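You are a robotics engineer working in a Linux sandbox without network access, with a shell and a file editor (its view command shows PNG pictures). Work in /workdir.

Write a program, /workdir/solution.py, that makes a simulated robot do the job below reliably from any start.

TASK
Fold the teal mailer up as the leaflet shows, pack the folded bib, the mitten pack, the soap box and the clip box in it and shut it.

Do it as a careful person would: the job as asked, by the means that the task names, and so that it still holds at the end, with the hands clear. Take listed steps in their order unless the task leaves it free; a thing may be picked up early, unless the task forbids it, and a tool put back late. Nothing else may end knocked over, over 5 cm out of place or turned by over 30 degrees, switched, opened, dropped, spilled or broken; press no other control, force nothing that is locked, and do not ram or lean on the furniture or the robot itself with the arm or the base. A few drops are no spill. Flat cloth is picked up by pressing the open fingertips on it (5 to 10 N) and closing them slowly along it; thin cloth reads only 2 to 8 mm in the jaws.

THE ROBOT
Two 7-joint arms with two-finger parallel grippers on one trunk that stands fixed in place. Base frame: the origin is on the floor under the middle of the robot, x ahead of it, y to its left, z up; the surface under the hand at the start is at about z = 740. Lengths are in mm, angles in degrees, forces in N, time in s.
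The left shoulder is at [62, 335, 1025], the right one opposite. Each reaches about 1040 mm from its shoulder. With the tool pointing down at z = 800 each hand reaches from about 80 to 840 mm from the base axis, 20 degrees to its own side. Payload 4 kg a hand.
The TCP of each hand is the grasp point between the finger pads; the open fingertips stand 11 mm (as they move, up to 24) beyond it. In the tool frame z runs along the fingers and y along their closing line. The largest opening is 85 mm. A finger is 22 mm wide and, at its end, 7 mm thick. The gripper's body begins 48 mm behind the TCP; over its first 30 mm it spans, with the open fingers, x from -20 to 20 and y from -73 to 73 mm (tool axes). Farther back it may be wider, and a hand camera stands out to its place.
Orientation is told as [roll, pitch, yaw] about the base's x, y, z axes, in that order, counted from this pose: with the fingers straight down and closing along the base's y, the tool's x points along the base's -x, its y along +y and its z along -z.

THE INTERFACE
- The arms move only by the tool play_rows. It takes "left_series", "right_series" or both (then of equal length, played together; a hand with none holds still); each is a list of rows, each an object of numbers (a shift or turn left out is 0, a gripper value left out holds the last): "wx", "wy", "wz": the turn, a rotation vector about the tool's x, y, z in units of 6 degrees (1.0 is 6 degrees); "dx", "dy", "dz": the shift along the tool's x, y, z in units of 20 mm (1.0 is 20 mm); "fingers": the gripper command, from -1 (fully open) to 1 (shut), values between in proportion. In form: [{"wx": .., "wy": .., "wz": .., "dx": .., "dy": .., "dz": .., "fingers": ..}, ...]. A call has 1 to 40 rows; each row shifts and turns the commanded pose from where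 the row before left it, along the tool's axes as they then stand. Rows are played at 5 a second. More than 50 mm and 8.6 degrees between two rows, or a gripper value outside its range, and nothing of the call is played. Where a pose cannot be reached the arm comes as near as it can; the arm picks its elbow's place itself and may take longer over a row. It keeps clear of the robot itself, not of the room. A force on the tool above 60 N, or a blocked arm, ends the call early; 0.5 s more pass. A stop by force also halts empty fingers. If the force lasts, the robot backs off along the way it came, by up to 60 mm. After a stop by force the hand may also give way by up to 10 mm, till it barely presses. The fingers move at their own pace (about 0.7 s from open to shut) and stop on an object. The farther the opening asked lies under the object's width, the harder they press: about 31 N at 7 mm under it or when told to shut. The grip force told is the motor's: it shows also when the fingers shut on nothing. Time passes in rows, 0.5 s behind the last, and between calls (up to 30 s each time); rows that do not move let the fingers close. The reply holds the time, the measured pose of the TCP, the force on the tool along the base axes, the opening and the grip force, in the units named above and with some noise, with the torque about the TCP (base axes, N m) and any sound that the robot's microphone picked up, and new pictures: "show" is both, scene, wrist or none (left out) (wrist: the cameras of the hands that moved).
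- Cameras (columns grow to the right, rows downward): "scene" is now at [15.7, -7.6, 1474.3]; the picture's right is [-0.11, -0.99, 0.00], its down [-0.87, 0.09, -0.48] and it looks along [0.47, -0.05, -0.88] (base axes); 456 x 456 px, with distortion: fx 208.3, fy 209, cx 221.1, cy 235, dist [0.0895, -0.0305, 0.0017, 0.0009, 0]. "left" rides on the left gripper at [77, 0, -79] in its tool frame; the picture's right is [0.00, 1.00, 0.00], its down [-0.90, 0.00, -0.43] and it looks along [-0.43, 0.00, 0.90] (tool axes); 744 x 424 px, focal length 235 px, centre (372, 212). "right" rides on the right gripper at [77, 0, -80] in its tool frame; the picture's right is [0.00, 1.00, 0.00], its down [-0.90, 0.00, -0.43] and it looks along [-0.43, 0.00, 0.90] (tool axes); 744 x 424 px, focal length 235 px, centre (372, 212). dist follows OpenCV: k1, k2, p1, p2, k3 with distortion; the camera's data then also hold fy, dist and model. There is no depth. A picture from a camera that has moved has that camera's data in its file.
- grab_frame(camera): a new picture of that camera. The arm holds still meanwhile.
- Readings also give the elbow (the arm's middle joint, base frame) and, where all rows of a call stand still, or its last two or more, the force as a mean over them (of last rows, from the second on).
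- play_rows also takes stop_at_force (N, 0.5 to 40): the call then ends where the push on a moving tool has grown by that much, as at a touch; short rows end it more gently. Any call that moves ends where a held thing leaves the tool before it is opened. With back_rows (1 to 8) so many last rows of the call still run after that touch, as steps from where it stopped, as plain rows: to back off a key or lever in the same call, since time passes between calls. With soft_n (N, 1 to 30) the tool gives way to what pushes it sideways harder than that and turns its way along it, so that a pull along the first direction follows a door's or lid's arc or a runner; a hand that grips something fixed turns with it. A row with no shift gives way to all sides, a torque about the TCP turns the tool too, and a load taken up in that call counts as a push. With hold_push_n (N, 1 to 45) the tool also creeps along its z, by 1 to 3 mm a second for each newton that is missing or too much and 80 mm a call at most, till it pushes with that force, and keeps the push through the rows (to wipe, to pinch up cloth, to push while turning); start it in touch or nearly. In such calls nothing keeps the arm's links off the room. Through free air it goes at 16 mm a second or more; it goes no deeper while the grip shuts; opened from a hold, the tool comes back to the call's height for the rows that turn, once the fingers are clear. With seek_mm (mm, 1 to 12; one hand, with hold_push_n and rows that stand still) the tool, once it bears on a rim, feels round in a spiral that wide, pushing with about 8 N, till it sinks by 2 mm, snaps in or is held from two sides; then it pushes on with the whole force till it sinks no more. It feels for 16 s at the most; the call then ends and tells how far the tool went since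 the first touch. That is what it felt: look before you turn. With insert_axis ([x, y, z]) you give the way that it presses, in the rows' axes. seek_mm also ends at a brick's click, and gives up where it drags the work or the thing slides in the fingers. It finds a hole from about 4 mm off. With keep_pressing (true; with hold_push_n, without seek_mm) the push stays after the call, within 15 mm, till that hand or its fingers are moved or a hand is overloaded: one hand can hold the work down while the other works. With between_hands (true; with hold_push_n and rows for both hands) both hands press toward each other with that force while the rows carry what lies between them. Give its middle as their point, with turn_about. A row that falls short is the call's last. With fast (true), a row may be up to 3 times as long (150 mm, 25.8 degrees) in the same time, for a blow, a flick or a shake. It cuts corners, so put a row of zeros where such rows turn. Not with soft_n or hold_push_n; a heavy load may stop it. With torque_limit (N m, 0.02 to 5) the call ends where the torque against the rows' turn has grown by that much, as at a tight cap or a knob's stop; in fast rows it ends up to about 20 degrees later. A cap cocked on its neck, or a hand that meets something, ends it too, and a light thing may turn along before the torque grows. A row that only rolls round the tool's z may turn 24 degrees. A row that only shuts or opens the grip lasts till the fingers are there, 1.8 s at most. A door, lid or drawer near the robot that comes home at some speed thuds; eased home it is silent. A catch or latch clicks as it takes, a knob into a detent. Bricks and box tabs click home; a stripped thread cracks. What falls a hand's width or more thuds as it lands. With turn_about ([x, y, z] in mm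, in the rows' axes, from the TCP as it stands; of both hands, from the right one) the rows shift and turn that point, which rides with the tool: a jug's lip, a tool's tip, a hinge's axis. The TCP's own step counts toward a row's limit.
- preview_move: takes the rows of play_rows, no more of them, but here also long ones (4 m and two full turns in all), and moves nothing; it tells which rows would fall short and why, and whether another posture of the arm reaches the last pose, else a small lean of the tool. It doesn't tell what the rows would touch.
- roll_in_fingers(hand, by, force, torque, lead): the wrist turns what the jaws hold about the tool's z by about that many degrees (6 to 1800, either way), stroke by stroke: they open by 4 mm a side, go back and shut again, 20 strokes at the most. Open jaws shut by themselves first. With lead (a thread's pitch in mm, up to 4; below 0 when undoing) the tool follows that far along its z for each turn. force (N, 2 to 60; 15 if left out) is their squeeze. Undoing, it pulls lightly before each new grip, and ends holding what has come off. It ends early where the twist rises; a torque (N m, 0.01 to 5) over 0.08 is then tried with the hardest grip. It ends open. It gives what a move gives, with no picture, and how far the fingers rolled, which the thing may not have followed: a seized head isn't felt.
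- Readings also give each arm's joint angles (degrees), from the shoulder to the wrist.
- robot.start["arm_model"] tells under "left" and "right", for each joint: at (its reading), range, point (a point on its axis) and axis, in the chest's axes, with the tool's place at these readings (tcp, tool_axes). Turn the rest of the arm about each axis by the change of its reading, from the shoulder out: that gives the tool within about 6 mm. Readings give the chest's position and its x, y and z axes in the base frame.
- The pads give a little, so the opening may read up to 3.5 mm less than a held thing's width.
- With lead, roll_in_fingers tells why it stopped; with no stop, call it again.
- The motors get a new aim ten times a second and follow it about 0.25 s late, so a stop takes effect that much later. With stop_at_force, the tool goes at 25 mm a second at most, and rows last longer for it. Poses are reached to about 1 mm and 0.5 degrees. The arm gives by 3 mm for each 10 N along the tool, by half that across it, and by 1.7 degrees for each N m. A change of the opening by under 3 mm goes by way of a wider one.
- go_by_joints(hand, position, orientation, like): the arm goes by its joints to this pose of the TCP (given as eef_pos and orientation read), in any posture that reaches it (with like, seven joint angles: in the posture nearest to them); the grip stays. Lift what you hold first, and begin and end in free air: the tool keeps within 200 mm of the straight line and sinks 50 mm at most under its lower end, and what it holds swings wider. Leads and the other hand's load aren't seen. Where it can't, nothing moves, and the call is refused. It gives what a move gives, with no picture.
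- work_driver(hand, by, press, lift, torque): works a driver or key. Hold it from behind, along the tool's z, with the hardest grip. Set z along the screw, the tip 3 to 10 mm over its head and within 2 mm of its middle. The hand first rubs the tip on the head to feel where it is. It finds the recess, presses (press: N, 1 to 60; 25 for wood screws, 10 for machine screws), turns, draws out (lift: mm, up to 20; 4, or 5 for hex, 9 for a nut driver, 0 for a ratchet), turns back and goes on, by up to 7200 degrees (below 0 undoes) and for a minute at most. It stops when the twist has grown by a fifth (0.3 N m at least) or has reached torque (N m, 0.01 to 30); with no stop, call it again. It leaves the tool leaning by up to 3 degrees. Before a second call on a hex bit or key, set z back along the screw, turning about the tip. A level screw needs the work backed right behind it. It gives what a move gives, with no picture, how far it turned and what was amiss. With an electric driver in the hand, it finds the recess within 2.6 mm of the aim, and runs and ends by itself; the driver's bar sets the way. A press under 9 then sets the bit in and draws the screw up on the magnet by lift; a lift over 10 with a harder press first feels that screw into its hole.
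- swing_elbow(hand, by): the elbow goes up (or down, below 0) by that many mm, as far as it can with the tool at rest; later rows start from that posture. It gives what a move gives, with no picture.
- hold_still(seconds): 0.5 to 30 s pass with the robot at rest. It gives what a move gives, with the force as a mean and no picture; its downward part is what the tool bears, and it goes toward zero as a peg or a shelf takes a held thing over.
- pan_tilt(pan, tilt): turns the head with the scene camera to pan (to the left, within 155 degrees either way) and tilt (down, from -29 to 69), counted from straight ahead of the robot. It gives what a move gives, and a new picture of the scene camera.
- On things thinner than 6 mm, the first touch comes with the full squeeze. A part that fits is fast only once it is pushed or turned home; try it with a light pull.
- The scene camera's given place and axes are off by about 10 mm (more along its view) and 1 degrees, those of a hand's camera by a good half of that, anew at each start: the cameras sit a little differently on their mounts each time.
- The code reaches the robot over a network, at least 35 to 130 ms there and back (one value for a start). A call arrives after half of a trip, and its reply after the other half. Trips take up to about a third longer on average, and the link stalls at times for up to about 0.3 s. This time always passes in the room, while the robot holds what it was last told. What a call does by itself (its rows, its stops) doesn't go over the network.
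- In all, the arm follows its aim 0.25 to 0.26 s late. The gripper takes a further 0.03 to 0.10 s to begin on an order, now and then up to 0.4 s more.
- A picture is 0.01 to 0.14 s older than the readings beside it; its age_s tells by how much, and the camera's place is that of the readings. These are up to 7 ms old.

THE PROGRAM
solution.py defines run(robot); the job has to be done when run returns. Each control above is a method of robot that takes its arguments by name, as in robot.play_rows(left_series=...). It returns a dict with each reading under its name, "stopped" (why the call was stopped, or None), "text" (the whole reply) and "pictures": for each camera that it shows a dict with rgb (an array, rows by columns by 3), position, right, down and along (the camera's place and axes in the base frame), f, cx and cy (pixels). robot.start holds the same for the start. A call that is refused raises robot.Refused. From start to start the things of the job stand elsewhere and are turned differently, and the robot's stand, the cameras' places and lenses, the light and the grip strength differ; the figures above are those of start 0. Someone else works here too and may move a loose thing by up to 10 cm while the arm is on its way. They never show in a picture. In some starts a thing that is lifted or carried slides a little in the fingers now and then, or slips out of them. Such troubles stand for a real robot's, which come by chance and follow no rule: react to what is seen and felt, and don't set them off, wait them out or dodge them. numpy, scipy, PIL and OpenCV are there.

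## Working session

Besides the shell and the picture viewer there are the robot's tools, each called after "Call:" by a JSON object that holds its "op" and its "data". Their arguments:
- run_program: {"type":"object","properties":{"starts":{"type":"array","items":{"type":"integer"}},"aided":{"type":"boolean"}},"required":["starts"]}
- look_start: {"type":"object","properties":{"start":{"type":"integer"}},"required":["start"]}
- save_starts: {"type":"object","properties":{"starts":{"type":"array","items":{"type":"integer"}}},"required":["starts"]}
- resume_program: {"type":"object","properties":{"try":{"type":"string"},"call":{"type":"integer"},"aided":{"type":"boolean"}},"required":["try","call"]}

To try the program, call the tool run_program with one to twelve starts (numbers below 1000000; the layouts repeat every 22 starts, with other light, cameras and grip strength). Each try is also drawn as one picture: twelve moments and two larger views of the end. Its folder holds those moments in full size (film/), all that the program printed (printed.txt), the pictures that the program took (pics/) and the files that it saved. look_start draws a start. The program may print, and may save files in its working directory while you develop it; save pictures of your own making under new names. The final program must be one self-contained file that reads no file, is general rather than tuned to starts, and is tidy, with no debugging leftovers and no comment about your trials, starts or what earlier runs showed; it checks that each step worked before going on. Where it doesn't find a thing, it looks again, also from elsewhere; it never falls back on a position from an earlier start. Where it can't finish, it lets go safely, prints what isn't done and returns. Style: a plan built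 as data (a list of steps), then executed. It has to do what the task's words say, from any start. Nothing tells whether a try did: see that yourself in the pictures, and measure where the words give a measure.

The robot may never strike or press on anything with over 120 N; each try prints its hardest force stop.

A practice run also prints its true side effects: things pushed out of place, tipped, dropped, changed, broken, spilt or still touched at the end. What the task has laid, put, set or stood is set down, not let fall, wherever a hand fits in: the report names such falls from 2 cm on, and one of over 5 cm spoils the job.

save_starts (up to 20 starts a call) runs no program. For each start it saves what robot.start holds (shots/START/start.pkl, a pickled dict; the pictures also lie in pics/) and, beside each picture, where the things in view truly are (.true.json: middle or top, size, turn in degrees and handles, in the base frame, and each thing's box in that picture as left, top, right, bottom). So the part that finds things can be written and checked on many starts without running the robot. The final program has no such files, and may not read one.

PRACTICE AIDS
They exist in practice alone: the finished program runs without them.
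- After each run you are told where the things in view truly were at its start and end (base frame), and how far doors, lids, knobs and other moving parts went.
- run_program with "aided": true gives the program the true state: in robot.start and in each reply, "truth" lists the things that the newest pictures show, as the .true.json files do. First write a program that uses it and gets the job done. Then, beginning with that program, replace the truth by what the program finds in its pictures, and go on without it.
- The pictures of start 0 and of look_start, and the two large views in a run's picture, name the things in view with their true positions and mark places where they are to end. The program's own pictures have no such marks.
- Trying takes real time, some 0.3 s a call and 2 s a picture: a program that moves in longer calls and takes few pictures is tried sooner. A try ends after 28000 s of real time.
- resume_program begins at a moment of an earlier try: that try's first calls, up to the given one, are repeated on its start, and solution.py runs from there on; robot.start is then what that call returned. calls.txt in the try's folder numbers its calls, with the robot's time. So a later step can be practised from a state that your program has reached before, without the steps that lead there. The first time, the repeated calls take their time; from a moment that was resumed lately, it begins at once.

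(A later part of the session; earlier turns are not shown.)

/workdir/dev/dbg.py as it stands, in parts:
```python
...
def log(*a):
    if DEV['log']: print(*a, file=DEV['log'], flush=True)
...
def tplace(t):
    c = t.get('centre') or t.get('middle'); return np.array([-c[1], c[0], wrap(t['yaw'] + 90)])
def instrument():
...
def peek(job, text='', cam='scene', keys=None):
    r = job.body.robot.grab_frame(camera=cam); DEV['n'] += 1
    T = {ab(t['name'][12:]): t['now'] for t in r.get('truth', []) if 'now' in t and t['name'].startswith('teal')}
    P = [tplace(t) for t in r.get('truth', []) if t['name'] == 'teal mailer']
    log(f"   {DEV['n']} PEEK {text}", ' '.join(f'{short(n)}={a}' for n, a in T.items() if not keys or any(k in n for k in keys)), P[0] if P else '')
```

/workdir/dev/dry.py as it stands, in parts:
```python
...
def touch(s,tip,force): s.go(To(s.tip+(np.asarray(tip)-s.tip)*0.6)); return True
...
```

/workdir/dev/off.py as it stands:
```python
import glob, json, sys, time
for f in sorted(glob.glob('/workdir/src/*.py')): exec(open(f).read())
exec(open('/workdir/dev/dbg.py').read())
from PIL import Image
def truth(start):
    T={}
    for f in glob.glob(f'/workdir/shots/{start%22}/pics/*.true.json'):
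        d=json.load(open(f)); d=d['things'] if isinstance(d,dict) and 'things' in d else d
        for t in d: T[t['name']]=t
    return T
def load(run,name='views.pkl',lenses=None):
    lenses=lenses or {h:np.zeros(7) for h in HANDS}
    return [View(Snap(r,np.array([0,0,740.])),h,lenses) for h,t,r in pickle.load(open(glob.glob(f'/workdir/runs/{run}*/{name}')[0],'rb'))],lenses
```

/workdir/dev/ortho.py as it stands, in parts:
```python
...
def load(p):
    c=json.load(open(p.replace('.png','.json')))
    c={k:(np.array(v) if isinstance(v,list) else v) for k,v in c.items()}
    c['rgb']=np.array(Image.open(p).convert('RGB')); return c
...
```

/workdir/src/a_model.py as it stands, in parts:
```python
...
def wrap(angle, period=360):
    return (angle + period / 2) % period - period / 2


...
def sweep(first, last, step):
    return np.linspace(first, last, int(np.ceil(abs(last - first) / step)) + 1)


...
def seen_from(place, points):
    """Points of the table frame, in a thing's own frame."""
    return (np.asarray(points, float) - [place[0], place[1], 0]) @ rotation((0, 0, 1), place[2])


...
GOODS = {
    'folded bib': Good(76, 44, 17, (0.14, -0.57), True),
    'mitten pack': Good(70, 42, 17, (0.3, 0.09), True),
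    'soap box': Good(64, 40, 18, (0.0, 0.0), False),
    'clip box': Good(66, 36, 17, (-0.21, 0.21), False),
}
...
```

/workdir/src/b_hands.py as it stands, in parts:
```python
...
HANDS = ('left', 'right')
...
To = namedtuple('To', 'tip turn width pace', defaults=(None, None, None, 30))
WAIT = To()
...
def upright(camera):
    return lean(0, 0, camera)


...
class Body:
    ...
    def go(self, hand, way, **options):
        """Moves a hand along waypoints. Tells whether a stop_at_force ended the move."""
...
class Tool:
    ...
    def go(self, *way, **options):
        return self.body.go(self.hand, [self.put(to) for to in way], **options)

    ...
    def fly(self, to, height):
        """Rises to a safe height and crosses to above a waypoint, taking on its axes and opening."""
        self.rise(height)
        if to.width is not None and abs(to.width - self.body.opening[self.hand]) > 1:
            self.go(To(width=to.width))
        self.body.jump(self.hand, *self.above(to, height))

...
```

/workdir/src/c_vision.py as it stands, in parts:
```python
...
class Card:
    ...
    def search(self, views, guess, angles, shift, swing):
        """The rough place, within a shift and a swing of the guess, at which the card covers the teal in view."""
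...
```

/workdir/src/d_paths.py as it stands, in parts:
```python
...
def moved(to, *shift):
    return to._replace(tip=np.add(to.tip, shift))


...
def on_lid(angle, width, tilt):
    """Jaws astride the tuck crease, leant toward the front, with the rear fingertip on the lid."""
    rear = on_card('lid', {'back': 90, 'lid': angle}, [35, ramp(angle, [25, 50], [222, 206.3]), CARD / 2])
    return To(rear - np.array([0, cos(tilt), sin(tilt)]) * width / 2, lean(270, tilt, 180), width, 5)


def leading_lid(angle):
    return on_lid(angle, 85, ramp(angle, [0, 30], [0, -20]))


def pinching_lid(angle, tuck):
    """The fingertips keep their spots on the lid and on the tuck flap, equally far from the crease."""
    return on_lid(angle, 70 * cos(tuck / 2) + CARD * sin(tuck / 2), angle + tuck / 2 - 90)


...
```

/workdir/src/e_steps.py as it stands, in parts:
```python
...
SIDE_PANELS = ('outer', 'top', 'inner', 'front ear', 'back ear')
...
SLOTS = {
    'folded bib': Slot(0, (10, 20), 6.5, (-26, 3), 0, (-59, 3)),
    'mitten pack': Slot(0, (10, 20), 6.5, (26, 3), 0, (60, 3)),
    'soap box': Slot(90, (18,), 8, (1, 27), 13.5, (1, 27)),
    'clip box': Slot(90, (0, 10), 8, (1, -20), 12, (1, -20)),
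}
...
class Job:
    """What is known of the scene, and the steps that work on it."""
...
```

View /workdir/pics/a.png

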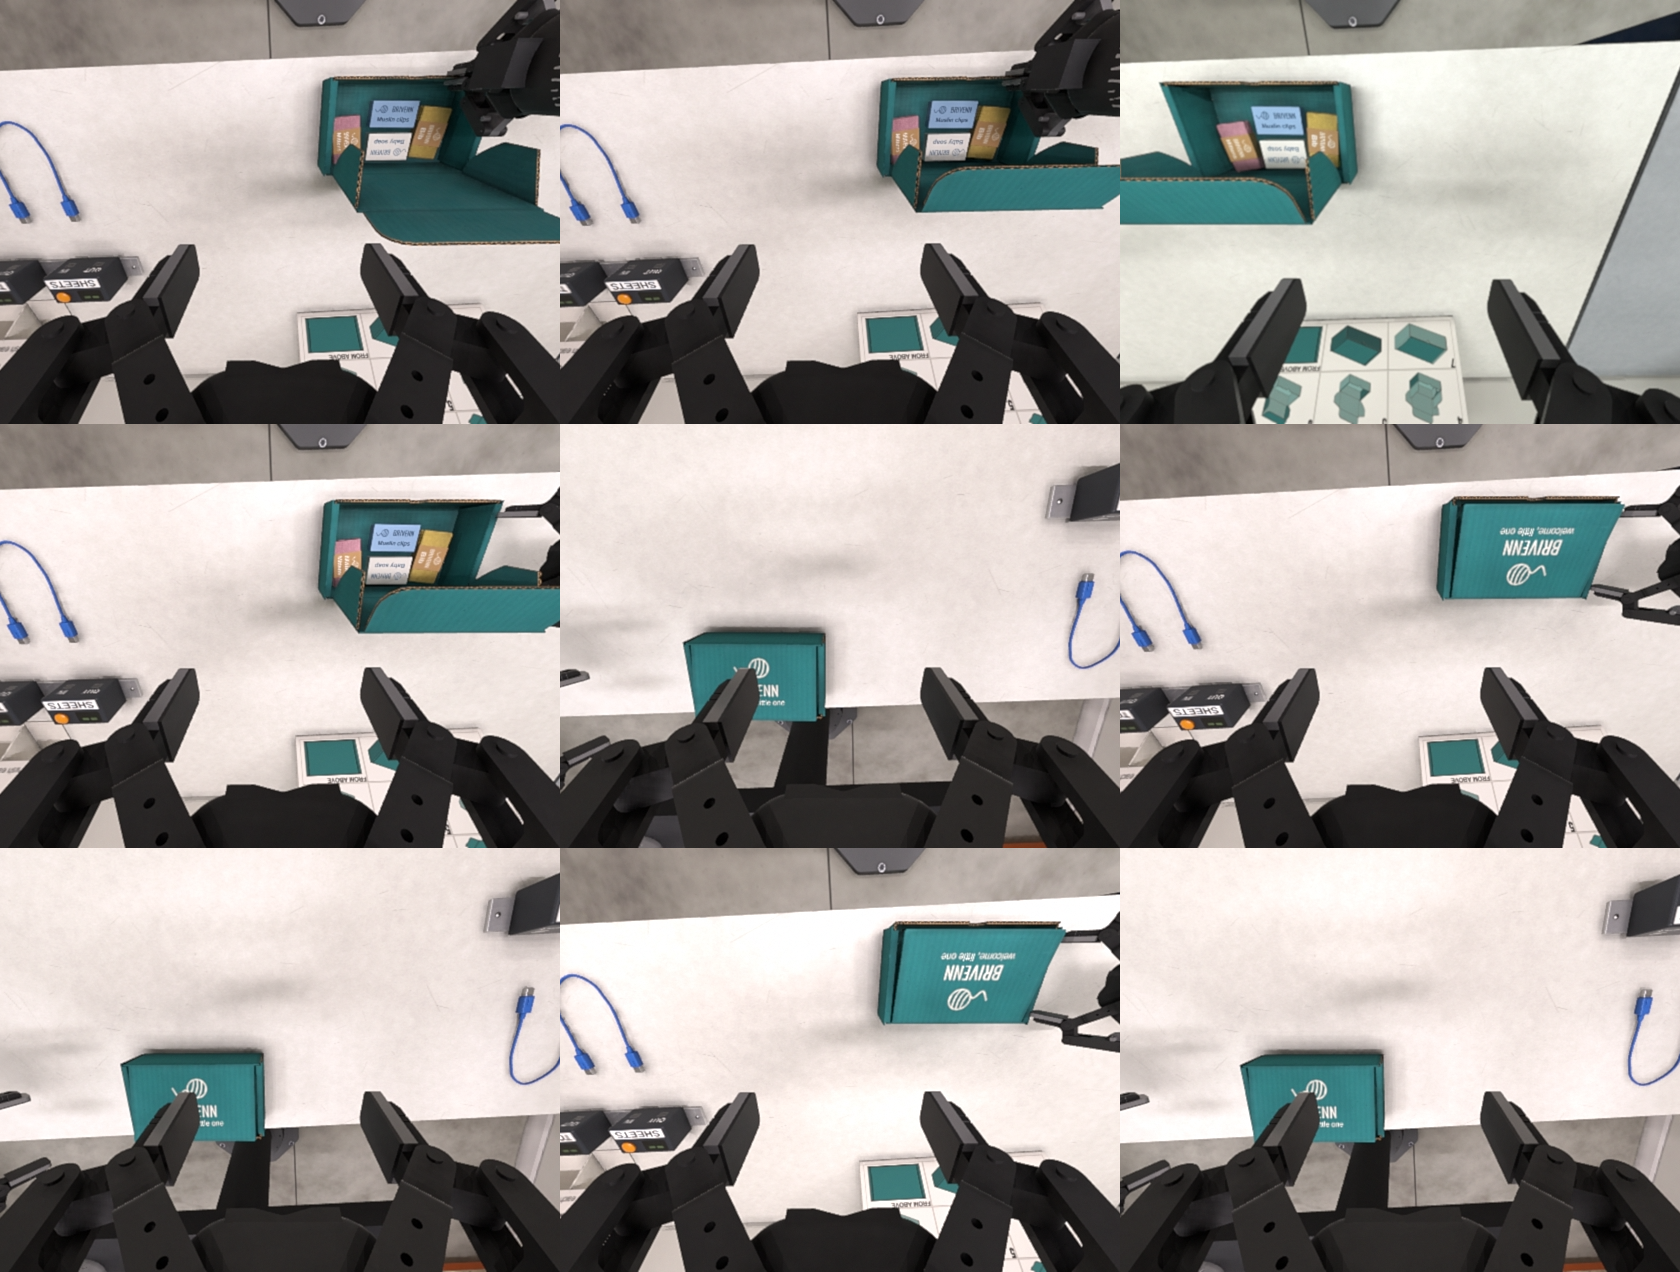

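```bash
cd /workdir; cat dev/dbg.py dev/mk.sh dev/exp2.py
```

```text
import pickle, time, sys, traceback
np.set_printoptions(suppress=True, precision=1, linewidth=200)
ARM_MODEL={'left': {'at': [-0.33, 15.91, -32.97, 84.52, 8.66, 82.13, 147.18], 'range': [[-175.0, 175.0], [-126.0, 126.0], [-175.0, 175.0], [2.0, 145.0], [-175.0, 175.0], [-117.0, 117.0], [-175.0, 175.0]], 'point': [[60.0, 330.0, -128.4], [60.0, 335.4, 0.0], [117.6, 342.1, 202.3], [171.9, 337.0, 405.6], [342.1, 219.7, 378.0], [430.2, 162.7, 363.5], [430.1, 162.6, 196.0]], 'axis': [[0.0, 0.0, -1.0], [-0.0057, 1.0, 0.0], [0.2741, 0.0016, 0.9617], [0.5186, 0.8419, -0.1492], [0.8324, -0.537, -0.137], [0.5421, 0.8403, 0.0], [0.0, 0.0001, -1.0]], 'slides': [False, False, False, False, False, False, False], 'tcp': [430.1, 162.6, 54.0], 'tool_axes': [[-1.0, 0.0001, 0.0], [0.0001, 1.0, 0.0001], [0.0, 0.0001, -1.0]]}, 'right': {'at': [-28.29, 29.45, -64.08, 83.18, 26.46, 83.59, 144.27], 'range': [[-175.0, 175.0], [-126.0, 126.0], [-175.0, 175.0], [2.0, 145.0], [-175.0, 175.0], [-117.0, 117.0], [-175.0, 175.0]], 'point': [[60.0, -330.0, -128.4], [57.5, -334.7, 0.0], [145.5, -389.4, 183.2], [233.5, -433.6, 369.2], [398.7, -308.0, 349.1], [484.2, -246.4, 337.5], [484.4, -246.2, 170.0]], 'axis': [[0.0, 0.0, 1.0], [0.474, 0.8805, 0.0], [-0.4329, 0.233, -0.8708], [-0.4825, 0.7561, 0.4422], [-0.8075, -0.5796, 0.11], [-0.5832, 0.8123, -0.0008], [-0.0018, -0.0003, 1.0]], 'slides': [False, False, False, False, False, False, False], 'tcp': [484.6, -246.2, 28.0], 'tool_axes': [[-1.0, 0.0011, -0.0018], [0.0011, 1.0, 0.0003], [0.0018, 0.0003, -1.0]]}}
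class Snap:
    """what a View needs, for offline use"""
    def __init__(s, reading, origin): s.reading, s.origin = reading, origin
    def call(s, *a, **k): return s.reading
    measured, width, pose = Body.measured, Body.width, Body.pose
DEV = dict(n=0, last=0, job=None, log=None, shots=[], truth={})
def log(*a):
    if DEV['log']: print(*a, file=DEV['log'], flush=True)
def ab(n):
    n = n.replace('wall top', 'top').replace('lid wing', 'wing').replace(' wall', '').replace(' flap', '')
    return n
def short(n): return ''.join(w[0] for w in n.split()).upper() if ' ' in n else n[:2].capitalize()
def tplace(t):
    c = t.get('centre') or t.get('middle'); return np.array([-c[1], c[0], wrap(t['yaw'] + 90)])
def instrument():
    call, fitted, view_init = Body.call, Job.fitted, View.__init__
    def logged(s, control, **a):
        try: r = call(s, control, **a)
        finally: DEV['n'] += 1
        if control != 'grab_frame':
            DEV['last'] = DEV['n']; job = DEV['job']
            h = a.get('hand') or ('left' if 'left_series' in a else 'right')
            if control != 'hold_still' and job:
                t = job.tool(h)
                extra = ' | '.join(l for l in r['text'].split('\n') if not re.match(r'(left_|right_|time_s|chest|head|left joints|right joints)', l))[:160]
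                log(f"{DEV['n']} {r['time_s']:.0f}s {control[:4]} {h[0]} tip{t.tip} F{t.force} w{t.width} j7 {r[h+'_joint angles'][6]:.0f} oF{job.tool(other(h)).force} {extra}")
        else:
            DEV['truth'] = {t['name']: t for t in r.get('truth', [])}
            job = DEV['job']
            keep = {k: v for k, v in r.items() if k != 'pictures'}; keep['pictures'] = {a['camera']: r['pictures'][a['camera']]}
            pickle.dump(dict(hand=a['camera'], reading=keep, origin=s.origin, place=job.place, angles=dict(job.angles), locked=set(job.locked), lenses=dict(job.lenses), goods=dict(job.goods)), open(f"v{DEV['n']:03d}.pkl", 'wb'))
        return r
    def logfit(s, views, place, expected):
        t0 = time.time(); ok = fitted(s, views, place, expected); T = DEV['truth']
        sup = s.card.support(views, s.place, s.angles)
        true = {ab(n[12:]): t['now'] for n, t in T.items() if 'now' in t}
        text = ' '.join(f"{short(n)}={s.angles.get(n,0):.0f}" + (f"/{true[n]:.0f}" if n in true else '') for n in PANELS
                        if (n in s.angles and n not in s.locked) or (n in true and abs(true[n] - s.angles.get(n, 0)) > 4))
        err = s.place - tplace(T['teal mailer']) if 'teal mailer' in T else ''
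        log(f"   {DEV['n']} FIT {ok} sup {sup.mean() if len(sup) else 0:.2f}/{len(sup)} {s.place} err{err} t{T.get('teal mailer',{}).get('tilt','')} {text} ({time.time()-t0:.1f}s)")
        return ok
    Body.call, Job.fitted = logged, logfit
    global find_good
    fg = find_good
    def logfind(views, name, *a):
        place, score = fg(views, name, *a); T = DEV['truth']
        err = ''
        if name in T and place is not None: err = place - tplace(T[name]); err[2] = wrap(err[2], 180)
        log(f"   {DEV['n']} GOOD {name} {place} {score:.2f} err{err}"); return place, score
    find_good = logfind
def dev_run(robot, last=None, state=None, plan=None):
    DEV['log'] = open('log.txt', 'w'); instrument(); t0 = time.time()
    robot.start.setdefault('arm_model', ARM_MODEL)
    job = Job(robot); first = 0
    if state:
        d = pickle.load(open(state, 'rb')); first = d['index']; DEV['n'] = DEV['last'] = d['last']
        job.__dict__.update(d['job']); job.body.__dict__.update(d['body'])
        job.grips = {h: To(*g) for h, g in job.grips.items()}
    DEV['job'] = job; plan = plan or PLAN
    for index, (what, step, *arguments) in list(enumerate(plan))[first:last]:
        J = {k: v for k, v in job.__dict__.items() if k not in ('body', 'card')}; J['grips'] = {h: tuple(g) for h, g in job.grips.items()}
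        pickle.dump(dict(index=index, last=DEV['last'], job=J, body={k: getattr(job.body, k) for k in ('origin', 'aim', 'opening')}), open(f's{index:02d}.pkl', 'wb'))
        log(f"STEP {index} {what} call {DEV['last']} real {time.time()-t0:.0f}s")
        try: step(job, *arguments)
        except Trouble as e:
            log('TROUBLE', e); print(index, what, 'TROUBLE', e); break
        except Exception:
            log(traceback.format_exc()); print(index, what, traceback.format_exc()[-600:]); break
    else:
        print('done', f'{time.time()-t0:.0f}s')
        if last is None and plan is PLAN: job.clear_hands()
def peek(job, text='', cam='scene', keys=None):
    r = job.body.robot.grab_frame(camera=cam); DEV['n'] += 1
    T = {ab(t['name'][12:]): t['now'] for t in r.get('truth', []) if 'now' in t and t['name'].startswith('teal')}
    P = [tplace(t) for t in r.get('truth', []) if t['name'] == 'teal mailer']
    log(f"   {DEV['n']} PEEK {text}", ' '.join(f'{short(n)}={a}' for n, a in T.items() if not keys or any(k in n for k in keys)), P[0] if P else '')
#!/bin/bash
# final: dev/mk.sh </dev/null ; dev: stdin is appended after dev/dbg.py
cd /workdir; cat src/*.py dev/dbg.py - > solution.py
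"""python dev/exp2.py FILE RUN:STEP:FUNC ... : one solution that picks its experiment by the start's time"""
import sys,glob,base64,zlib,re,subprocess
code=open(sys.argv[1]).read(); table={}
for a in sys.argv[2:]:
    run,step,fn=a.split(':'); d=sorted(glob.glob(f'/workdir/runs/{run}*'))[0]; L=open(d+'/log.txt').read()
    call=int(re.search(rf'^STEP {step} .* call (\d+)',L,re.M)[1])
    t=float(re.search(rf'^{call} (\d+)s',L,re.M)[1]) if re.search(rf'^{call} (\d+)s',L,re.M) else float(re.findall(r'^\d+ (\d+)s',L[:L.index(f'STEP {step} ')],re.M)[-1])
    table[t]=(int(step),fn,base64.b64encode(zlib.compress(open(f'{d}/s{int(step):02d}.pkl','rb').read())))
    print(d,call,t)
code+=f'''
def run(robot):
    import base64,zlib
    table={table!r}
    step,fn,state=table[min(table,key=lambda t:abs(t-robot.start['time_s']))]
    open('in.pkl','wb').write(zlib.decompress(base64.b64decode(state)))
    dev_run(robot,None,'in.pkl',PLAN[:step]+[('test',globals()[fn])] if fn else PLAN[:])
'''
subprocess.run('/workdir/dev/mk.sh',input=code.encode(),cwd='/workdir')
import runpy; runpy.run_path('/workdir/solution.py')
```

```bash
cd /workdir; cat > dev/lid0.py <<'P'
def setup(robot):
    DEV['log'] = open('log.txt', 'w'); instrument()
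    robot.start.setdefault('arm_model', ARM_MODEL)
    job = DEV['job'] = Job(robot)
    r = robot.grab_frame(camera='right')
    T = {t['name']: t for t in r['truth']}
    job.place = tplace(T['teal mailer'])
    names = [f'{h} {n}' for h in HANDS for n in SIDE_PANELS]
    job.locked = set(['front', 'back', *names])
    job.angles = {**dict.fromkeys(job.locked, 89.7), 'lid': 0, 'tuck': 62, 'left wing': 95, 'right wing': 95}
    job.home = job.station = job.place
    log(job.place, {n: np.round(seen_from(job.place, [*tplace(T[n])[:2], 0])) for n in GOODS if n in T})
    peek(job, 'start', 'right')
    return job
P
cat dev/lid0.py - <<'P' | dev/mk.sh
K=('lid','tuck','wing','front','back')
def run(robot):
    job = setup(robot); self = job
    tool, first = self.tool('right'), 0
    start, halfway = moved(leading_lid(first), 0, 5, 5), max(first, 50)
    tool.fly(start._replace(turn=upright(180)), self.headroom)
    tool.go(moved(start, 0, 0, 50)._replace(pace=30))
    tool.go(start, *map(leading_lid, sweep(first, halfway, 5)),
                     *(pinching_lid(halfway, tuck) for tuck in sweep(40, 118, 10)),
                     *(pinching_lid(angle, 118) for angle in sweep(halfway, 72, 4)), on_lid(72, 48, 15),
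                     *(on_lid(angle, 85, 15) for angle in sweep(72, 86, 4)), stop_at_force=15)
    peek(job, '86', keys=K)
    tool.touch(moved(on_lid(90, 85, 15), 0, 0, -20).tip, 10); peek(job, 'touch', keys=K)
    tool.go(on_lid(91, 85, 15)); peek(job, '91', keys=K)
    tool.go(on_lid(91, 39, 15), WAIT, WAIT); peek(job, 'pinch', keys=K)
    tool.go(on_lid(91, 85, 15)); peek(job, 'open', keys=K)
    for _ in range(3):
        tool.go(To(tool.tip + [0, 0, 4], width=85, pace=2)); peek(job, 'up', keys=K)
    tool.go(To(tool.tip + [0, 0, 30], pace=6)); peek(job, 'off', keys=K); peek(job, 'off', 'right', keys=K); peek(job, 'off', 'left', keys=K)
P
```

```text
(no output)
```

Call:
{"op": "resume_program", "data": {"try": "082_start97", "call": 528, "aided": true}}

```text
start 97: the program ran to its end; ended at 1558 s after 26 calls; force stops 0; side effects: gift mailer left side is still touched; gift mailer left roll is still touched; picture: runs/083_start97/film.png
truly, at the start (base frame, mm): teal mailer middle [573.0, 102.0, 741.0], turned -76.0 degrees; folded bib middle [653.0, 400.0, 748.0], turned 82.0 degrees; teal mailer inside top [576.0, 103.0, 743.0], turned -76.0 degrees; mitten pack middle [759.0, 367.0, 748.0], turned -27.0 degrees; soap box middle [555.0, -213.0, 749.0], turned -55.0 degrees; clip box middle [758.0, -184.0, 748.0], turned 171.0 degrees; teal mailer right front ear middle [516.0, -43.0, 741.0], turned to -0.0 degrees (shut 90.0, open 0.0); teal mailer right inner wall middle [623.0, -95.0, 741.0], turned to 0.0 degrees (shut 90.0, open 0.0); teal mailer left inner wall middle [522.0, 300.0, 741.0], turned to 0.0 degrees (shut 90.0, open 0.0); teal mailer right wall top middle [615.0, -62.0, 741.0], turned to 0.0 degrees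 (shut 90.0, open 0.0); teal mailer left wall top middle [530.0, 267.0, 741.0], turned to 0.0 degrees (shut 90.0, open 0.0); teal mailer right outer wall middle [606.0, -28.0, 741.0], turned to -0.0 degrees (shut 90.0, open 0.0); teal mailer left back ear middle [629.0, 248.0, 741.0], turned to 0.0 degrees (shut 90.0, open 0.0); teal mailer left outer wall middle [539.0, 233.0, 741.0], turned to -0.0 degrees (shut 90.0, open 0.0); teal mailer left lid wing middle [721.0, 260.0, 741.0], turned to 0.0 degrees (shut 90.0, open 0.0); teal mailer left front ear middle [453.0, 202.0, 741.0], turned to -0.0 degrees (shut 90.0, open 0.0)
truly, at the end (base frame, mm): teal mailer middle [514.0, -12.0, 741.0], turned -92.0 degrees; teal mailer left wall top middle [519.0, 87.0, 804.0], turned to 90.7 degrees (shut 90.0, open 0.0); teal mailer left lid wing middle [515.0, 78.0, 791.0], turned to 94.8 degrees (shut 90.0, open 0.0); teal mailer left outer wall middle [519.0, 91.0, 773.0], turned to 90.4 degrees (shut 90.0, open 0.0); teal mailer left front ear middle [482.0, 89.0, 774.0], turned to 90.0 degrees (shut 90.0, open 0.0); teal mailer tuck flap middle [456.0, -10.0, 795.0], turned to 96.1 degrees (shut 90.0, open 0.0); teal mailer lid middle [515.0, -12.0, 814.0], turned to 79.6 degrees (shut 90.0, open 0.0); teal mailer front wall middle [451.0, -10.0, 773.0], turned to 84.6 degrees (shut 90.0, open 0.0); teal mailer right wall top middle [510.0, -112.0, 804.0], turned to 91.9 degrees (shut 90.0, open 0.0); teal mailer right front ear middle [474.0, -111.0, 774.0], turned to 89.5 degrees (shut 90.0, open 0.0); teal mailer right outer wall middle [510.0, -116.0, 773.0], turned to 89.6 degrees (shut 90.0, open 0.0); teal mailer back wall middle [574.0, -15.0, 773.0],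 turned to 91.1 degrees (shut 90.0, open 0.0)
truly, parts that move: teal mailer right front ear turns from 90 (shut) to 0 (open) degrees: -0 at the start, -0 to 153.6 on the way, 89.5 at the end; teal mailer right inner wall turns from 90 (shut) to 0 (open) degrees: 0 at the start, 0 to 109.4 on the way, 87.2 at the end; teal mailer left inner wall turns from 90 (shut) to 0 (open) degrees: 0 at the start, 0 to 108.4 on the way, 88.6 at the end; teal mailer right wall top turns from 90 (shut) to 0 (open) degrees: 0 at the start, 0 to 99.1 on the way, 91.9 at the end; teal mailer left wall top turns from 90 (shut) to 0 (open) degrees: 0 at the start, -0.4 to 99.1 on the way, 90.7 at the end; teal mailer right outer wall turns from 90 (shut) to 0 (open) degrees: -0 at the start, -0 to 90.3 on the way, 89.6 at the end; teal mailer left back ear turns from 90 (shut) to 0 (open) degrees: 0 at the start, -39.7 to 141.5 on the way, 89.9 at the end; teal mailer left outer wall turns from 90 (shut) to 0 (open) degrees: -0 at the start, -0 to 90.4 on the way, 90.4 at the end
```

```bash
cd /workdir; cat runs/083*/log.txt | cut -c1-230
```

```text
[ 12. 515.  -2.] {'folded bib': array([-60.,  12.,   0.]), 'mitten pack': array([64., 21.,  0.]), 'soap box': array([-1., 30.,  0.]), 'clip box': array([ -1., -17.,   0.])}
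   1 PEEK start LT=90.9 LO=90.4 LI=88.5 LBE=90.0 LFE=90.0 LW=94.8 Ba=90.1 Fr=89.1 Li=0.2 Tu=62.3 [ 12. 515.  -2.]
2 1526s go_b r tip[ 35.2  23.  288.4] F[-0.8 -0.   0.4] w85.2 j7 53 oF[ 1.7 -3.  19.3] 
3 1527s play r tip[ 31.9  24.1 216.9] F[ 0.3 -0.2  0.3] w85.2 j7 52 oF[ 1.4 -3.  19.9] 
5 1537s play r tip[ 37.8 -27.3 115.2] F[-0.7 -0.9  2.7] w47.9 j7 39 oF[ 0.9 -2.8 18.5] 
6 1544s play r tip[ 37.9 -62.1  65.2] F[ 0.8  0.  11.2] w85.4 j7 20 oF[ 1.4 -2.  20.1] 
   7 PEEK 86 LW=94.8 Tu=96.2 LBE=89.9 LFE=90.0 Fr=84.7 Li=79.8 RFE=89.5 [ 12. 514.  -2.]
8 1546s play r tip[ 37.5 -58.9  64.6] F[ 1.5 -1.5  4.3] w85.8 j7 19 oF[ 1.9 -2.5 20.5] stopped in row 6 (right hand): the force on the tool changed by as much as was asked; the commanded pose now lies on the row's line, as far alo
   9 PEEK touch LW=94.8 Tu=96.3 LBE=89.9 LFE=90.0 Fr=84.7 Li=79.5 RFE=89.5 [ 12. 514.  -2.]
10 1547s play r tip[ 37.4 -56.6  64.1] F[ 6.4  0.9 20.9] w86.9 j7 20 oF[ 2.1 -3.1 18.9] 
   11 PEEK 91 LW=94.8 Tu=96.1 LFE=90.0 LBE=89.9 Fr=84.7 Li=80.0 RFE=89.5 [ 12. 514.  -2.]
12 1549s play r tip[ 37.6 -38.6  70.7] F[ 8.4 -7.5 27.4] w42.3 j7 24 oF[ 1.4 -1.7 19. ] 
   13 PEEK pinch LW=94.8 LFE=90.0 LBE=90.0 Tu=99.7 Li=80.2 Fr=90.3 RW=96.5 [ 12. 514.  -2.]
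14 1551s play r tip[ 36.8 -56.3  64. ] F[ 6.   1.9 20.9] w86.9 j7 20 oF[ 1.5 -2.4 19. ] 
   15 PEEK open LW=94.8 Tu=95.8 LFE=89.9 LBE=89.8 Fr=84.6 Li=80.2 RFE=89.5 [ 12. 514.  -2.]
16 1554s play r tip[ 37.5 -55.9  66.3] F[ 0.4  0.  -0.6] w85.1 j7 23 oF[ 2.  -2.9 19.3] 
   17 PEEK up LW=94.8 Tu=96.1 LBE=89.8 LFE=89.9 Fr=84.6 Li=79.8 RFE=89.5 [ 12. 514.  -2.]
18 1555s play r tip[ 38.1 -55.4  69.1] F[ 0.3  0.9 -0.3] w85.1 j7 24 oF[ 1.2 -2.2 19.7] 
   19 PEEK up LW=94.8 Tu=96.1 LBE=89.9 LFE=89.9 Fr=84.6 Li=79.7 RW=97.8 [ 12. 514.  -2.]
20 1556s play r tip[ 39.3 -55.2  72.3] F[-1.6 -0.8 -0.1] w85.1 j7 24 oF[ 1.8 -1.9 19.5] 
   21 PEEK up LW=94.8 Tu=96.1 LBE=89.9 LFE=89.9 Fr=84.6 Li=79.7 RW=97.4 [ 12. 514.  -2.]
22 1558s play r tip[ 37.5 -54.  102.9] F[-0.5 -0.3  0.7] w85.1 j7 26 oF[ 1.3 -2.1 20. ] 
   23 PEEK off LW=94.8 LFE=90.0 LBE=89.9 Tu=96.1 Li=79.6 Fr=84.6 RW=96.8 [ 12. 514.  -2.]
   24 PEEK off LW=94.8 LFE=90.0 LBE=89.9 Tu=96.1 Li=79.6 Fr=84.6 RW=96.8 [ 12. 514.  -2.]
   25 PEEK off LW=94.8 LFE=90.0 Tu=96.1 Li=79.6 Fr=84.6 RFE=89.5 Ba=91.1 [ 12. 514.  -2.]
```

```bash
cd /workdir; cat > dev/landing.py <<'P'
exec(open('/workdir/dev/off.py').read())
R={}
for d in sorted(glob.glob('runs/0[678]*'))if len(sys.argv)<2 else sorted(glob.glob(f'runs/{sys.argv[1]}*')):
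    try: t=open(d+'/log.txt').read()
    except: continue
    if d<'runs/064': continue
    for b in t.split('STEP ')[1:]:
        L=b.split('\n')
        if 'pack the' not in L[0]: continue
        k=0
        for i,l in enumerate(L):
            m=re.match(r'\s+(\d+) GOOD (.*?) \[(.*?)\] ([\d.]+)',l)
            if m and f' {m[1]} FIT' in L[i-1]:
                P=np.array(re.search(r'\[(.*?)\]',L[i-1])[1].split(),float); p=np.array(m[3].split(),float)
                q=np.r_[seen_from(P,[*p[:2],0])[:2],wrap(p[2]-P[2]+SLOTS[m[2]].jaws+90,180)]
                R.setdefault((m[2],k),[]).append((d[5:],int(m[1]),q,float(m[4]))); k+=1
for key,L in sorted(R.items()):
    Q=np.array([x[2] for x in L]); med=np.median(Q,0)
    print(key,len(L),'median',med,'mad',1.5*np.median(abs(Q-med),0))
    for x in L:
        if (abs(x[2]-med)>[3.5,4.5,4]).any(): print('     ',*x)
P
python dev/landing.py; grep -l "left the tool" runs/0[678]*/log.txt | while read f; do echo $f; grep -B1 "left the tool" $f | cut -c1-150; done | head -60
```

```text
('clip box', 0) 37 median [ -0.7 -18.3   0. ] mad [1.3 1.5 1.2]
      067_start32 374 [ 0.3 35.7 -0.1] 0.0
      080_start75 389 [  1.6 -23.1   1.8] 0.81
('clip box', 1) 1 median [  0.8 -16.    0.2] mad [0. 0. 0.]
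('folded bib', 0) 39 median [-25.3   5.    0.3] mad [1.5 2.4 0.3]
      067_start27 289 [-24.8   9.9   0.3] 0.51
      081_start113 323 [-29.4   7.5  -0.1] 0.39
      081_start92 316 [ 63.6 -42.2  89.3] 0.0
('folded bib', 1) 39 median [-60.5   6.3  -4.6] mad [1.6 2.5 1.5]
      067_start23 285 [-61.9   4.5   1.2] 0.5
      067_start24 285 [-60.5   8.2   2.2] 0.38
      067_start28 301 [-62.3   3.6   0.1] 0.51
      067_start33 342 [-60.4   4.4   0.3] 0.42
      067_start35 317 [-56.9   4.3  -2.8] 0.42
      071_start67 297 [-60.7   3.3   0. ] 0.51
      080_start72 333 [-63.2   5.9   1. ] 0.38
      081_start83 386 [-60.6   9.    0.9] 0.52
      081_start90 314 [-58.9  11.2  -4.9] 0.36
      081_start92 346 [-25.2   3.9   0.4] 0.53
('folded bib', 2) 1 median [-61.1   7.1  -5.8] mad [0. 0. 0.]
('mitten pack', 0) 37 median [26.1  4.6  0.2] mad [1.1 2.2 0.5]
      067_start24 308 [30.   5.6  0.1] 0.52
      080_start79 327 [26.8  0.  -0.3] 0.59
      081_start92 397 [24.2 -2.4 -0.4] 0.58
('mitten pack', 1) 37 median [62.1  5.6  4.1] mad [1.5 2.3 1.2]
      067_start23 324 [63.  10.7  3.6] 0.55
      067_start26 437 [62.1  7.9 -0.3] 0.57
      067_start27 345 [59.9  5.  -1.7] 0.55
      067_start28 340 [58.7  3.9 -1.9] 0.52
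      081_start92 415 [61.5 -2.5  2. ] 0.53
('soap box', 0) 37 median [-1.2 28.  -0.1] mad [1.9 1.7 0.8]
      067_start24 347 [ 3.3 30.9 -0.2] 0.73
      078_start25 424 [ 3.9 24.6  1.8] 0.64
      080_start75 369 [ 2.4 26.   0.6] 0.73
runs/060_start13/log.txt
   255 PEEK  LI=59.8 LO=90.1 LT=99.2 LBE=89.7 LFE=89.7 RFE=88.1 Fr=88.7 RBE=87.5 [  4. 516.  -1.]
256 903s play l tip[100.2   0.1  13.2] F[-1.  -0.7  1.3] w10.1 j7 130 oF[-1.2  0.8 -0.5] heard: click, click | stopped in row 13 (left hand): the held
runs/063_start2/log.txt
   463 PEEK  Tu=79.8 LFE=89.9 Li=47.8 Fr=89.0 [  7. 517.  -1.]
464 1506s play r tip[ 34.3 -21.3 114.8] F[-0.6 -0.6  2. ] w39.8 j7 28 oF[ 2.1 -1.7 19.1] stopped in row 5 (right hand): the held thing left the tool; 
--
   485 PEEK  LFE=90.1 Li=90.9 Ba=91.2 Tu=88.6 Fr=87.5 [  9. 519.   0.]
486 1528s play l tip[109.4   2.2  59.9] F[-0.  -1.   2.7] w85.3 j7 -94 oF[-0.   0.4  0.6] stopped in row 3 (left hand): the held thing left the tool; 
runs/067_start23/log.txt
201 801s play l tip[92.2  0.9 14.2] F[-1.8  0.2  1.3] w29.1 j7 131 oF[-1.   0.   2.7] 
202 805s play l tip[101.5  -1.7  11.6] F[-1.6  0.5 -0.2] w10.4 j7 131 oF[-1.5  0.7  0.7] heard: click, click | stopped in row 13 (left hand): the held
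--
   324 GOOD mitten pack [ 24.9 527.1  95.2] 0.55 err[-1.1 -0.9  0.2]
325 1119s play l tip[107.7 -15.1  61.5] F[-0.3 -0.2  0.5] w39.6 j7 -90 oF[-0.5 -0.1 -0.4] stopped in row 3 (left hand): the held thing left the tool; 
--
434 1461s play r tip[ 32.  -29.2 115.9] F[-1.4 -1.3  1.3] w51.1 j7 44 oF[ 1.3 -2.7 19. ] 
435 1463s play r tip[ 31.7 -25.3  99.6] F[-0.6  2.8  1.5] w41.0 j7 13 oF[ 0.7 -2.7 19.4] stopped in row 10 (right hand): the held thing left the tool;
436 1465s play r tip[ 33.9 -31.4  96.3] F[ 0.2 -2.3  2.5] w39.4 j7 8 oF[ 1.6 -1.8 18.7] stopped in row 5 (right hand): the held thing left the tool; t
--
438 1473s play r tip[ 34.3 -58.5  49.9] F[ 0.4 -1.4  1.7] w85.6 j7 22 oF[ 1.7 -1.  20.3] stopped in row 10 (right hand): the force on the tool changed
439 1475s play r tip[ 35.4 -42.8  56.9] F[-0.5 -0.7  0.3] w39.2 j7 27 oF[ 2.  -0.6 18.6] stopped in row 10 (right hand): the held thing left the tool;
runs/067_start26/log.txt
14 58s play l tip[-26.7 -72.3   0.9] F[0.9 3.9 8.4] w87.4 j7 112 oF[0.7 1.1 0. ] 
15 59s play l tip[-26.7 -73.4  20.3] F[-1.3  1.   3.3] w85.1 j7 113 oF[ 0.2 -1.2  0.5] stopped in row 3 (left hand): the held thing left the tool; the
--
231 885s play r tip[92.1  0.2 14.7] F[-0.7  1.   0. ] w29.2 j7 127 oF[-0.9 -0.2  0.2] 
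232 890s play r tip[101.   -0.1  12.7] F[ 0.4 -0.8 -0.4] w10.2 j7 128 oF[-0.7  0.1 -0.1] stopped in row 13 (right hand): the held thing left the tool;
--
   320 FIT True sup 0.87/204 [  6.6 512.1  -1.6] err[0.6 0.1 0.4] t0 Li=-7/0 (2.1s)
321 1100s play l tip[99.9 -8.4 91.2] F[-3.6 -1.7  0.1] w0.3 j7 120 oF[ 1.7  0.3 -1. ] stopped in row 7 (left hand): the held thing left the tool; the 
--
385 1252s play l tip[270.5 -30.4  50.8] F[ 0.1 -0.2 -0.4] w41.9 j7 -4 oF[ 0.2  0.  -0.3] 
386 1256s play l tip[270.5 -30.2  83.1] F[ 0.3 -0.4  0.3] w0.0 j7 81 oF[0.6 0.2 0.6] stopped in row 17 (left hand): the held thing left the tool; the 
--
578 1788s play r tip[ 35.2 -60.5 198.2] F[ 0.3  1.3 -0.3] w84.6 j7 33 oF[ 2.7 -1.2 20.4] 
579 1789s play l tip[110.2   1.8  63.3] F[1.3 0.2 0.3] w85.0 j7 -93 oF[-1.4 -1.   0.9] stopped in row 5 (left hand): the held thing left the tool; the
runs/067_start27/log.txt
39 129s play r tip[126.  -35.1   2.4] F[-0.   3.9  9.1] w86.9 j7 23 oF[ 0.1 -0.7 -0.3] 
40 130s play r tip[124.9 -37.   16. ] F[-2.1  0.1  1.3] w85.0 j7 24 oF[ 1.4 -1.4  0.9] stopped in row 2 (right hand): the held thing left the tool; th
--
250 953s play r tip[100.7   0.6  13. ] F[-3.2 -0.7  0.7] w11.2 j7 128 oF[-3.6 -0.2 -0.5] 
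251 954s play r tip[101.    0.7  12.2] F[-0.7 -0.5  0.9] w9.3 j7 128 oF[-1.5 -0.6 -0.1] stopped in row 1 (right hand): the held thing left the tool; t
runs/067_start29/log.txt
14 60s play r tip[ 17.6 -79.6  -1.2] F[-0.6  2.3 10. ] w87.9 j7 119 oF[0.5 0.1 0.3] 
15 61s play r tip[ 16.1 -81.   17.6] F[-1.1 -0.8  3. ] w85.3 j7 120 oF[-0.3  0.2  0.1] stopped in row 3 (right hand): the held thing left the tool; th
--
23 78s play l tip[119.3 -56.8   1.9] F[-0.1  3.5  9.9] w86.7 j7 47 oF[ 0.2 -0.4  0.9] 
24 79s play l tip[118.6 -57.2  21.8] F[-1.   1.2  2.5] w85.2 j7 47 oF[-0.6 -1.   0.1] stopped in row 3 (left hand): the held thing left the tool; the 
--
434 1488s play r tip[ 33.6 -63.3 199.1] F[-0.3  0.6  0.4] w85.2 j7 37 oF[ 3.7 -2.  19.9] 
435 1488s play l tip[106.1   2.8  61.8] F[0.7 0.2 2.2] w84.9 j7 -98 oF[ 0.6  0.3 -0.3] stopped in row 3 (left hand): the held thing left the tool; the
runs/067_start32/log.txt
14 59s play r tip[ -13.6 -103.2   -0.5] F[-0.2  2.6  9. ] w88.1 j7 118 oF[ 0.4 -0.6  0.8] 
15 60s play r tip[ -13.6 -103.2   19.4] F[-0.4  1.4  4.1] w85.2 j7 119 oF[ 1.6 -0.9 -0.4] stopped in row 3 (right hand): the held thing left the tool;
--
22 72s play r tip[ 5.9 23.5  1.5] F[-1.2 -3.3  9.3] w87.2 j7 121 oF[0.6 0.8 0.1] 
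23 73s play r tip[ 6.6 26.2 22. ] F[-0.3  0.6  1.3] w85.4 j7 121 oF[ 0.3  0.  -0.8] stopped in row 3 (right hand): the held thing left the tool; the c
--
30 89s play r tip[128.4 -20.1   2.2] F[-0.3  3.1  8.6] w86.6 j7 33 oF[ 0.2 -0.1 -0.5] 
```

```bash
cd /workdir; python - <<'P'
from PIL import Image
import glob
fs=sorted(glob.glob('runs/082_start97/pics/*.png'))[-23:-17]
print(fs)
W=Image.new('RGB',(3*500,2*424))
for i,f in enumerate(fs): W.paste(Image.open(f).crop((122,0,622,424)),(i%3*500,i//3*424))
W.save('pics/a.png')
P
```

```text
['runs/082_start97/pics/395_left.png', 'runs/082_start97/pics/405_left.png', 'runs/082_start97/pics/415_left.png', 'runs/082_start97/pics/436_right.png', 'runs/082_start97/pics/445_right.png', 'runs/082_start97/pics/461_right.png']
```

View /workdir/pics/a.png

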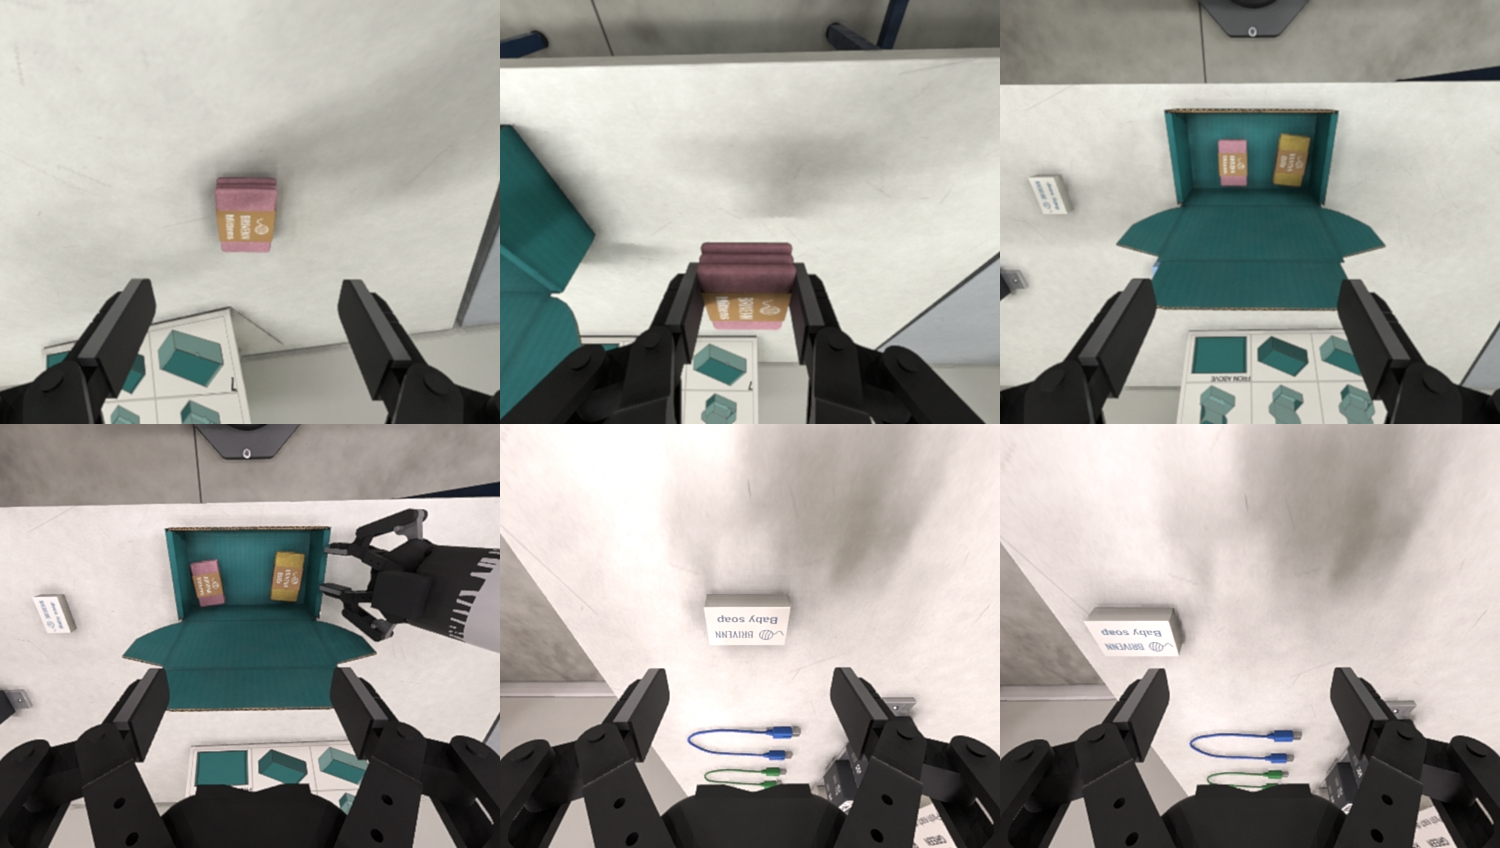

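```bash
cd /workdir; cat > /tmp/c.py <<'P'
import io,contextlib
with contextlib.redirect_stdout(io.StringIO()): exec(open('/workdir/dev/landing.py').read())
out=[]
for name,s in (('folded bib',-1),('mitten pack',1)):
    for d,n,q,sc in R[(name,1)]:
        try: oz=pickle.load(open(f'runs/{d}/s19.pkl','rb'))['body']['origin'][2]-740
        except: continue
        t=open(f'runs/{d}/log.txt').read()
        zs=[np.array(m[1].split(),float) for k in range(n-7,n) for m in [re.search(rf'^{k} \d+s play . tip\[(.*?)\]',t,re.M)] if m]
        zs=[z for z in zs if z[2]<20]
        if zs: out.append((zs[-1][2]+oz,oz,name[:6],s*q[2],s*q[0],s*zs[-1][0],q[1]-zs[-1][1],d))
for o in sorted(out): print(*[f'{x:6.1f}' if not isinstance(x,str) else x for x in o])
P
python /tmp/c.py
```

```text
   6.3    0.0 mitten    4.8   64.1   22.9    3.3 071_start68
   7.2    0.0 folded   -1.0   63.2  -20.3    0.5 080_start72
   7.6    0.0 folded   -2.2   60.5  -17.8   -1.1 067_start24
   7.7   -0.0 mitten    4.4   63.0   22.0    2.1 080_start74
   7.8   -0.0 mitten   -0.3   62.1   23.1    1.8 067_start26
   7.9   -0.0 mitten    2.0   61.5   21.8    1.2 081_start92
   8.0   -0.1 mitten    3.0   63.7   23.4   -0.1 080_start81
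   8.1   -0.0 mitten    3.5   61.8   22.5    1.4 071_start70
   8.1   -0.2 folded   -0.9   60.6  -19.8   -0.1 081_start83
   8.2   -0.0 folded    2.2   62.3  -19.4    1.7 067_start26
   8.2   -0.0 mitten    2.6   64.5   22.9   -0.1 067_start43
   8.2    0.1 folded    1.7   60.9  -20.8   -1.5 078_start25
   8.2   -0.1 mitten    3.9   60.4   21.9    1.7 080_start79
   8.3   -0.0 folded    2.5   60.6  -19.7   -0.8 067_start32
   8.4   -0.1 mitten    5.3   61.6   21.7    3.2 081_start90
   8.4   -0.1 mitten   -1.9   58.7   21.0   -0.1 067_start28
   8.4    0.1 mitten    4.2   62.8   23.1    1.6 080_start77
   8.5   -0.0 folded    2.5   63.9  -21.0   -0.1 071_start66
   8.5   -0.1 mitten    5.1   59.2   21.5    2.9 081_start82
   8.6   -0.1 folded    5.5   61.8  -22.5    1.8 080_start73
   8.6   -0.0 folded    4.6   59.1  -20.1    1.4 080_start76
   8.6    0.0 folded    3.9   60.1  -20.5    1.4 067_start29
   8.6    0.0 mitten    4.6   60.0   22.7    1.0 081_start135
   8.7   -0.1 folded   -0.1   62.3  -18.9   -0.1 067_start28
   8.7   -0.1 folded   -0.3   60.4  -19.7   -1.5 067_start33
   8.7    0.0 mitten    3.7   62.1   23.0    2.7 067_start40
   8.7   -0.1 mitten   -1.7   59.9   21.3    0.8 067_start27
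   8.7   -0.1 mitten    4.8   62.2   23.0    2.7 081_start89
   8.7    0.0 mitten    4.7   61.0   22.6    0.6 071_start67
   8.8   -0.1 folded    1.6   63.5  -19.5    0.1 067_start27
   8.8    0.0 mitten    3.8   61.2   23.9    2.2 067_start24
   8.8    0.0 mitten    3.6   63.0   22.8    3.7 067_start23
   8.8    0.0 folded    2.8   56.9  -18.8    2.0 067_start35
   8.9   -0.0 folded   -0.4   25.2  -24.8    0.1 081_start92
   8.9    0.0 folded    3.4   57.2  -19.5    1.5 067_start40
   8.9    0.0 mitten    3.1   62.3   20.8    2.1 067_start35
   9.0   -0.1 folded    5.6   61.1  -20.4    2.4 080_start75
   9.0   -0.1 mitten    3.6   58.7   21.1    1.6 067_start33
   9.0   -0.1 folded    5.0   58.5  -18.9    1.9 080_start71
   9.0   -0.1 mitten    5.1   62.7   21.6    1.3 080_start71
   9.0   -0.1 folded    4.6   59.5  -19.5    0.5 081_start82
   9.0    0.0 mitten    3.3   60.7   20.6    2.1 067_start29
   9.1   -0.0 mitten    6.2   59.9   22.8    2.0 080_start78
   9.1    0.1 mitten    3.3   62.4   24.1    0.6 078_start25
   9.1   -0.1 folded    2.5   63.4  -21.2    0.8 081_start87
   9.1    0.0 folded   -0.0   60.7  -19.3    0.4 071_start67
   9.1    0.0 folded    5.6   59.3  -19.5    3.9 081_start84
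   9.2   -0.0 mitten    2.1   62.1   23.4    0.6 067_start32
   9.2   -0.1 mitten    4.5   62.3   22.8    0.7 081_start86
   9.2    0.0 folded   -1.2   61.9  -20.4   -1.2 067_start23
   9.3   -0.1 folded    4.9   58.9  -18.9    2.6 081_start90
   9.3   -0.1 mitten    5.1   60.6   21.1    2.2 080_start75
   9.3   -0.0 folded    3.9   59.1  -19.5    3.3 067_start43
   9.3    0.0 mitten    4.9   61.9   21.4    2.2 081_start88
   9.3    0.1 folded    5.3   59.8  -19.8    1.0 080_start77
   9.4   -0.0 folded    5.0   59.9  -19.7    2.7 080_start74
   9.4    0.1 folded    4.3   59.4  -18.9    0.7 077_start25
   9.4    0.0 folded    6.5   60.5  -20.2    2.4 081_start113
   9.5   -0.0 mitten    5.7   63.1   22.3    2.0 080_start76
   9.5   -0.1 folded    5.0   61.1  -19.1    2.6 081_start89
   9.5    0.0 mitten    4.6   61.1   22.0    1.4 081_start84
   9.6   -0.1 folded    4.9   60.8  -19.9    2.5 081_start86
   9.6   -0.1 mitten    2.0   59.7   20.7   -0.7 081_start87
   9.7   -0.0 mitten    5.4   63.0   23.0    3.4 071_start66
   9.7   -0.0 mitten    5.4   62.1   21.2    1.7 080_start80
   9.7   -0.0 folded    4.8   61.6  -20.1    1.1 071_start70
   9.7   -0.1 folded    5.2   61.6  -19.7    1.1 080_start79
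   9.7    0.0 folded    4.8   60.4  -19.8    1.3 081_start88
   9.7    0.0 mitten    5.5   60.4   21.4    0.8 080_start72
   9.7    0.0 folded    6.1   60.3  -20.1    3.2 071_start68
   9.8   -0.2 mitten    4.1   63.7   22.8    1.5 081_start83
   9.9   -0.1 folded    5.0   59.8  -21.4    1.7 080_start81
   9.9   -0.0 folded    5.1   58.3  -19.0    1.1 080_start80
   9.9    0.0 folded    6.9   61.0  -17.9   -0.0 081_start135
  10.2   -0.0 folded    4.9   61.0  -18.9   -0.1 080_start78
  10.5   -0.1 mitten    4.0   63.3   22.0    1.4 080_start73
```

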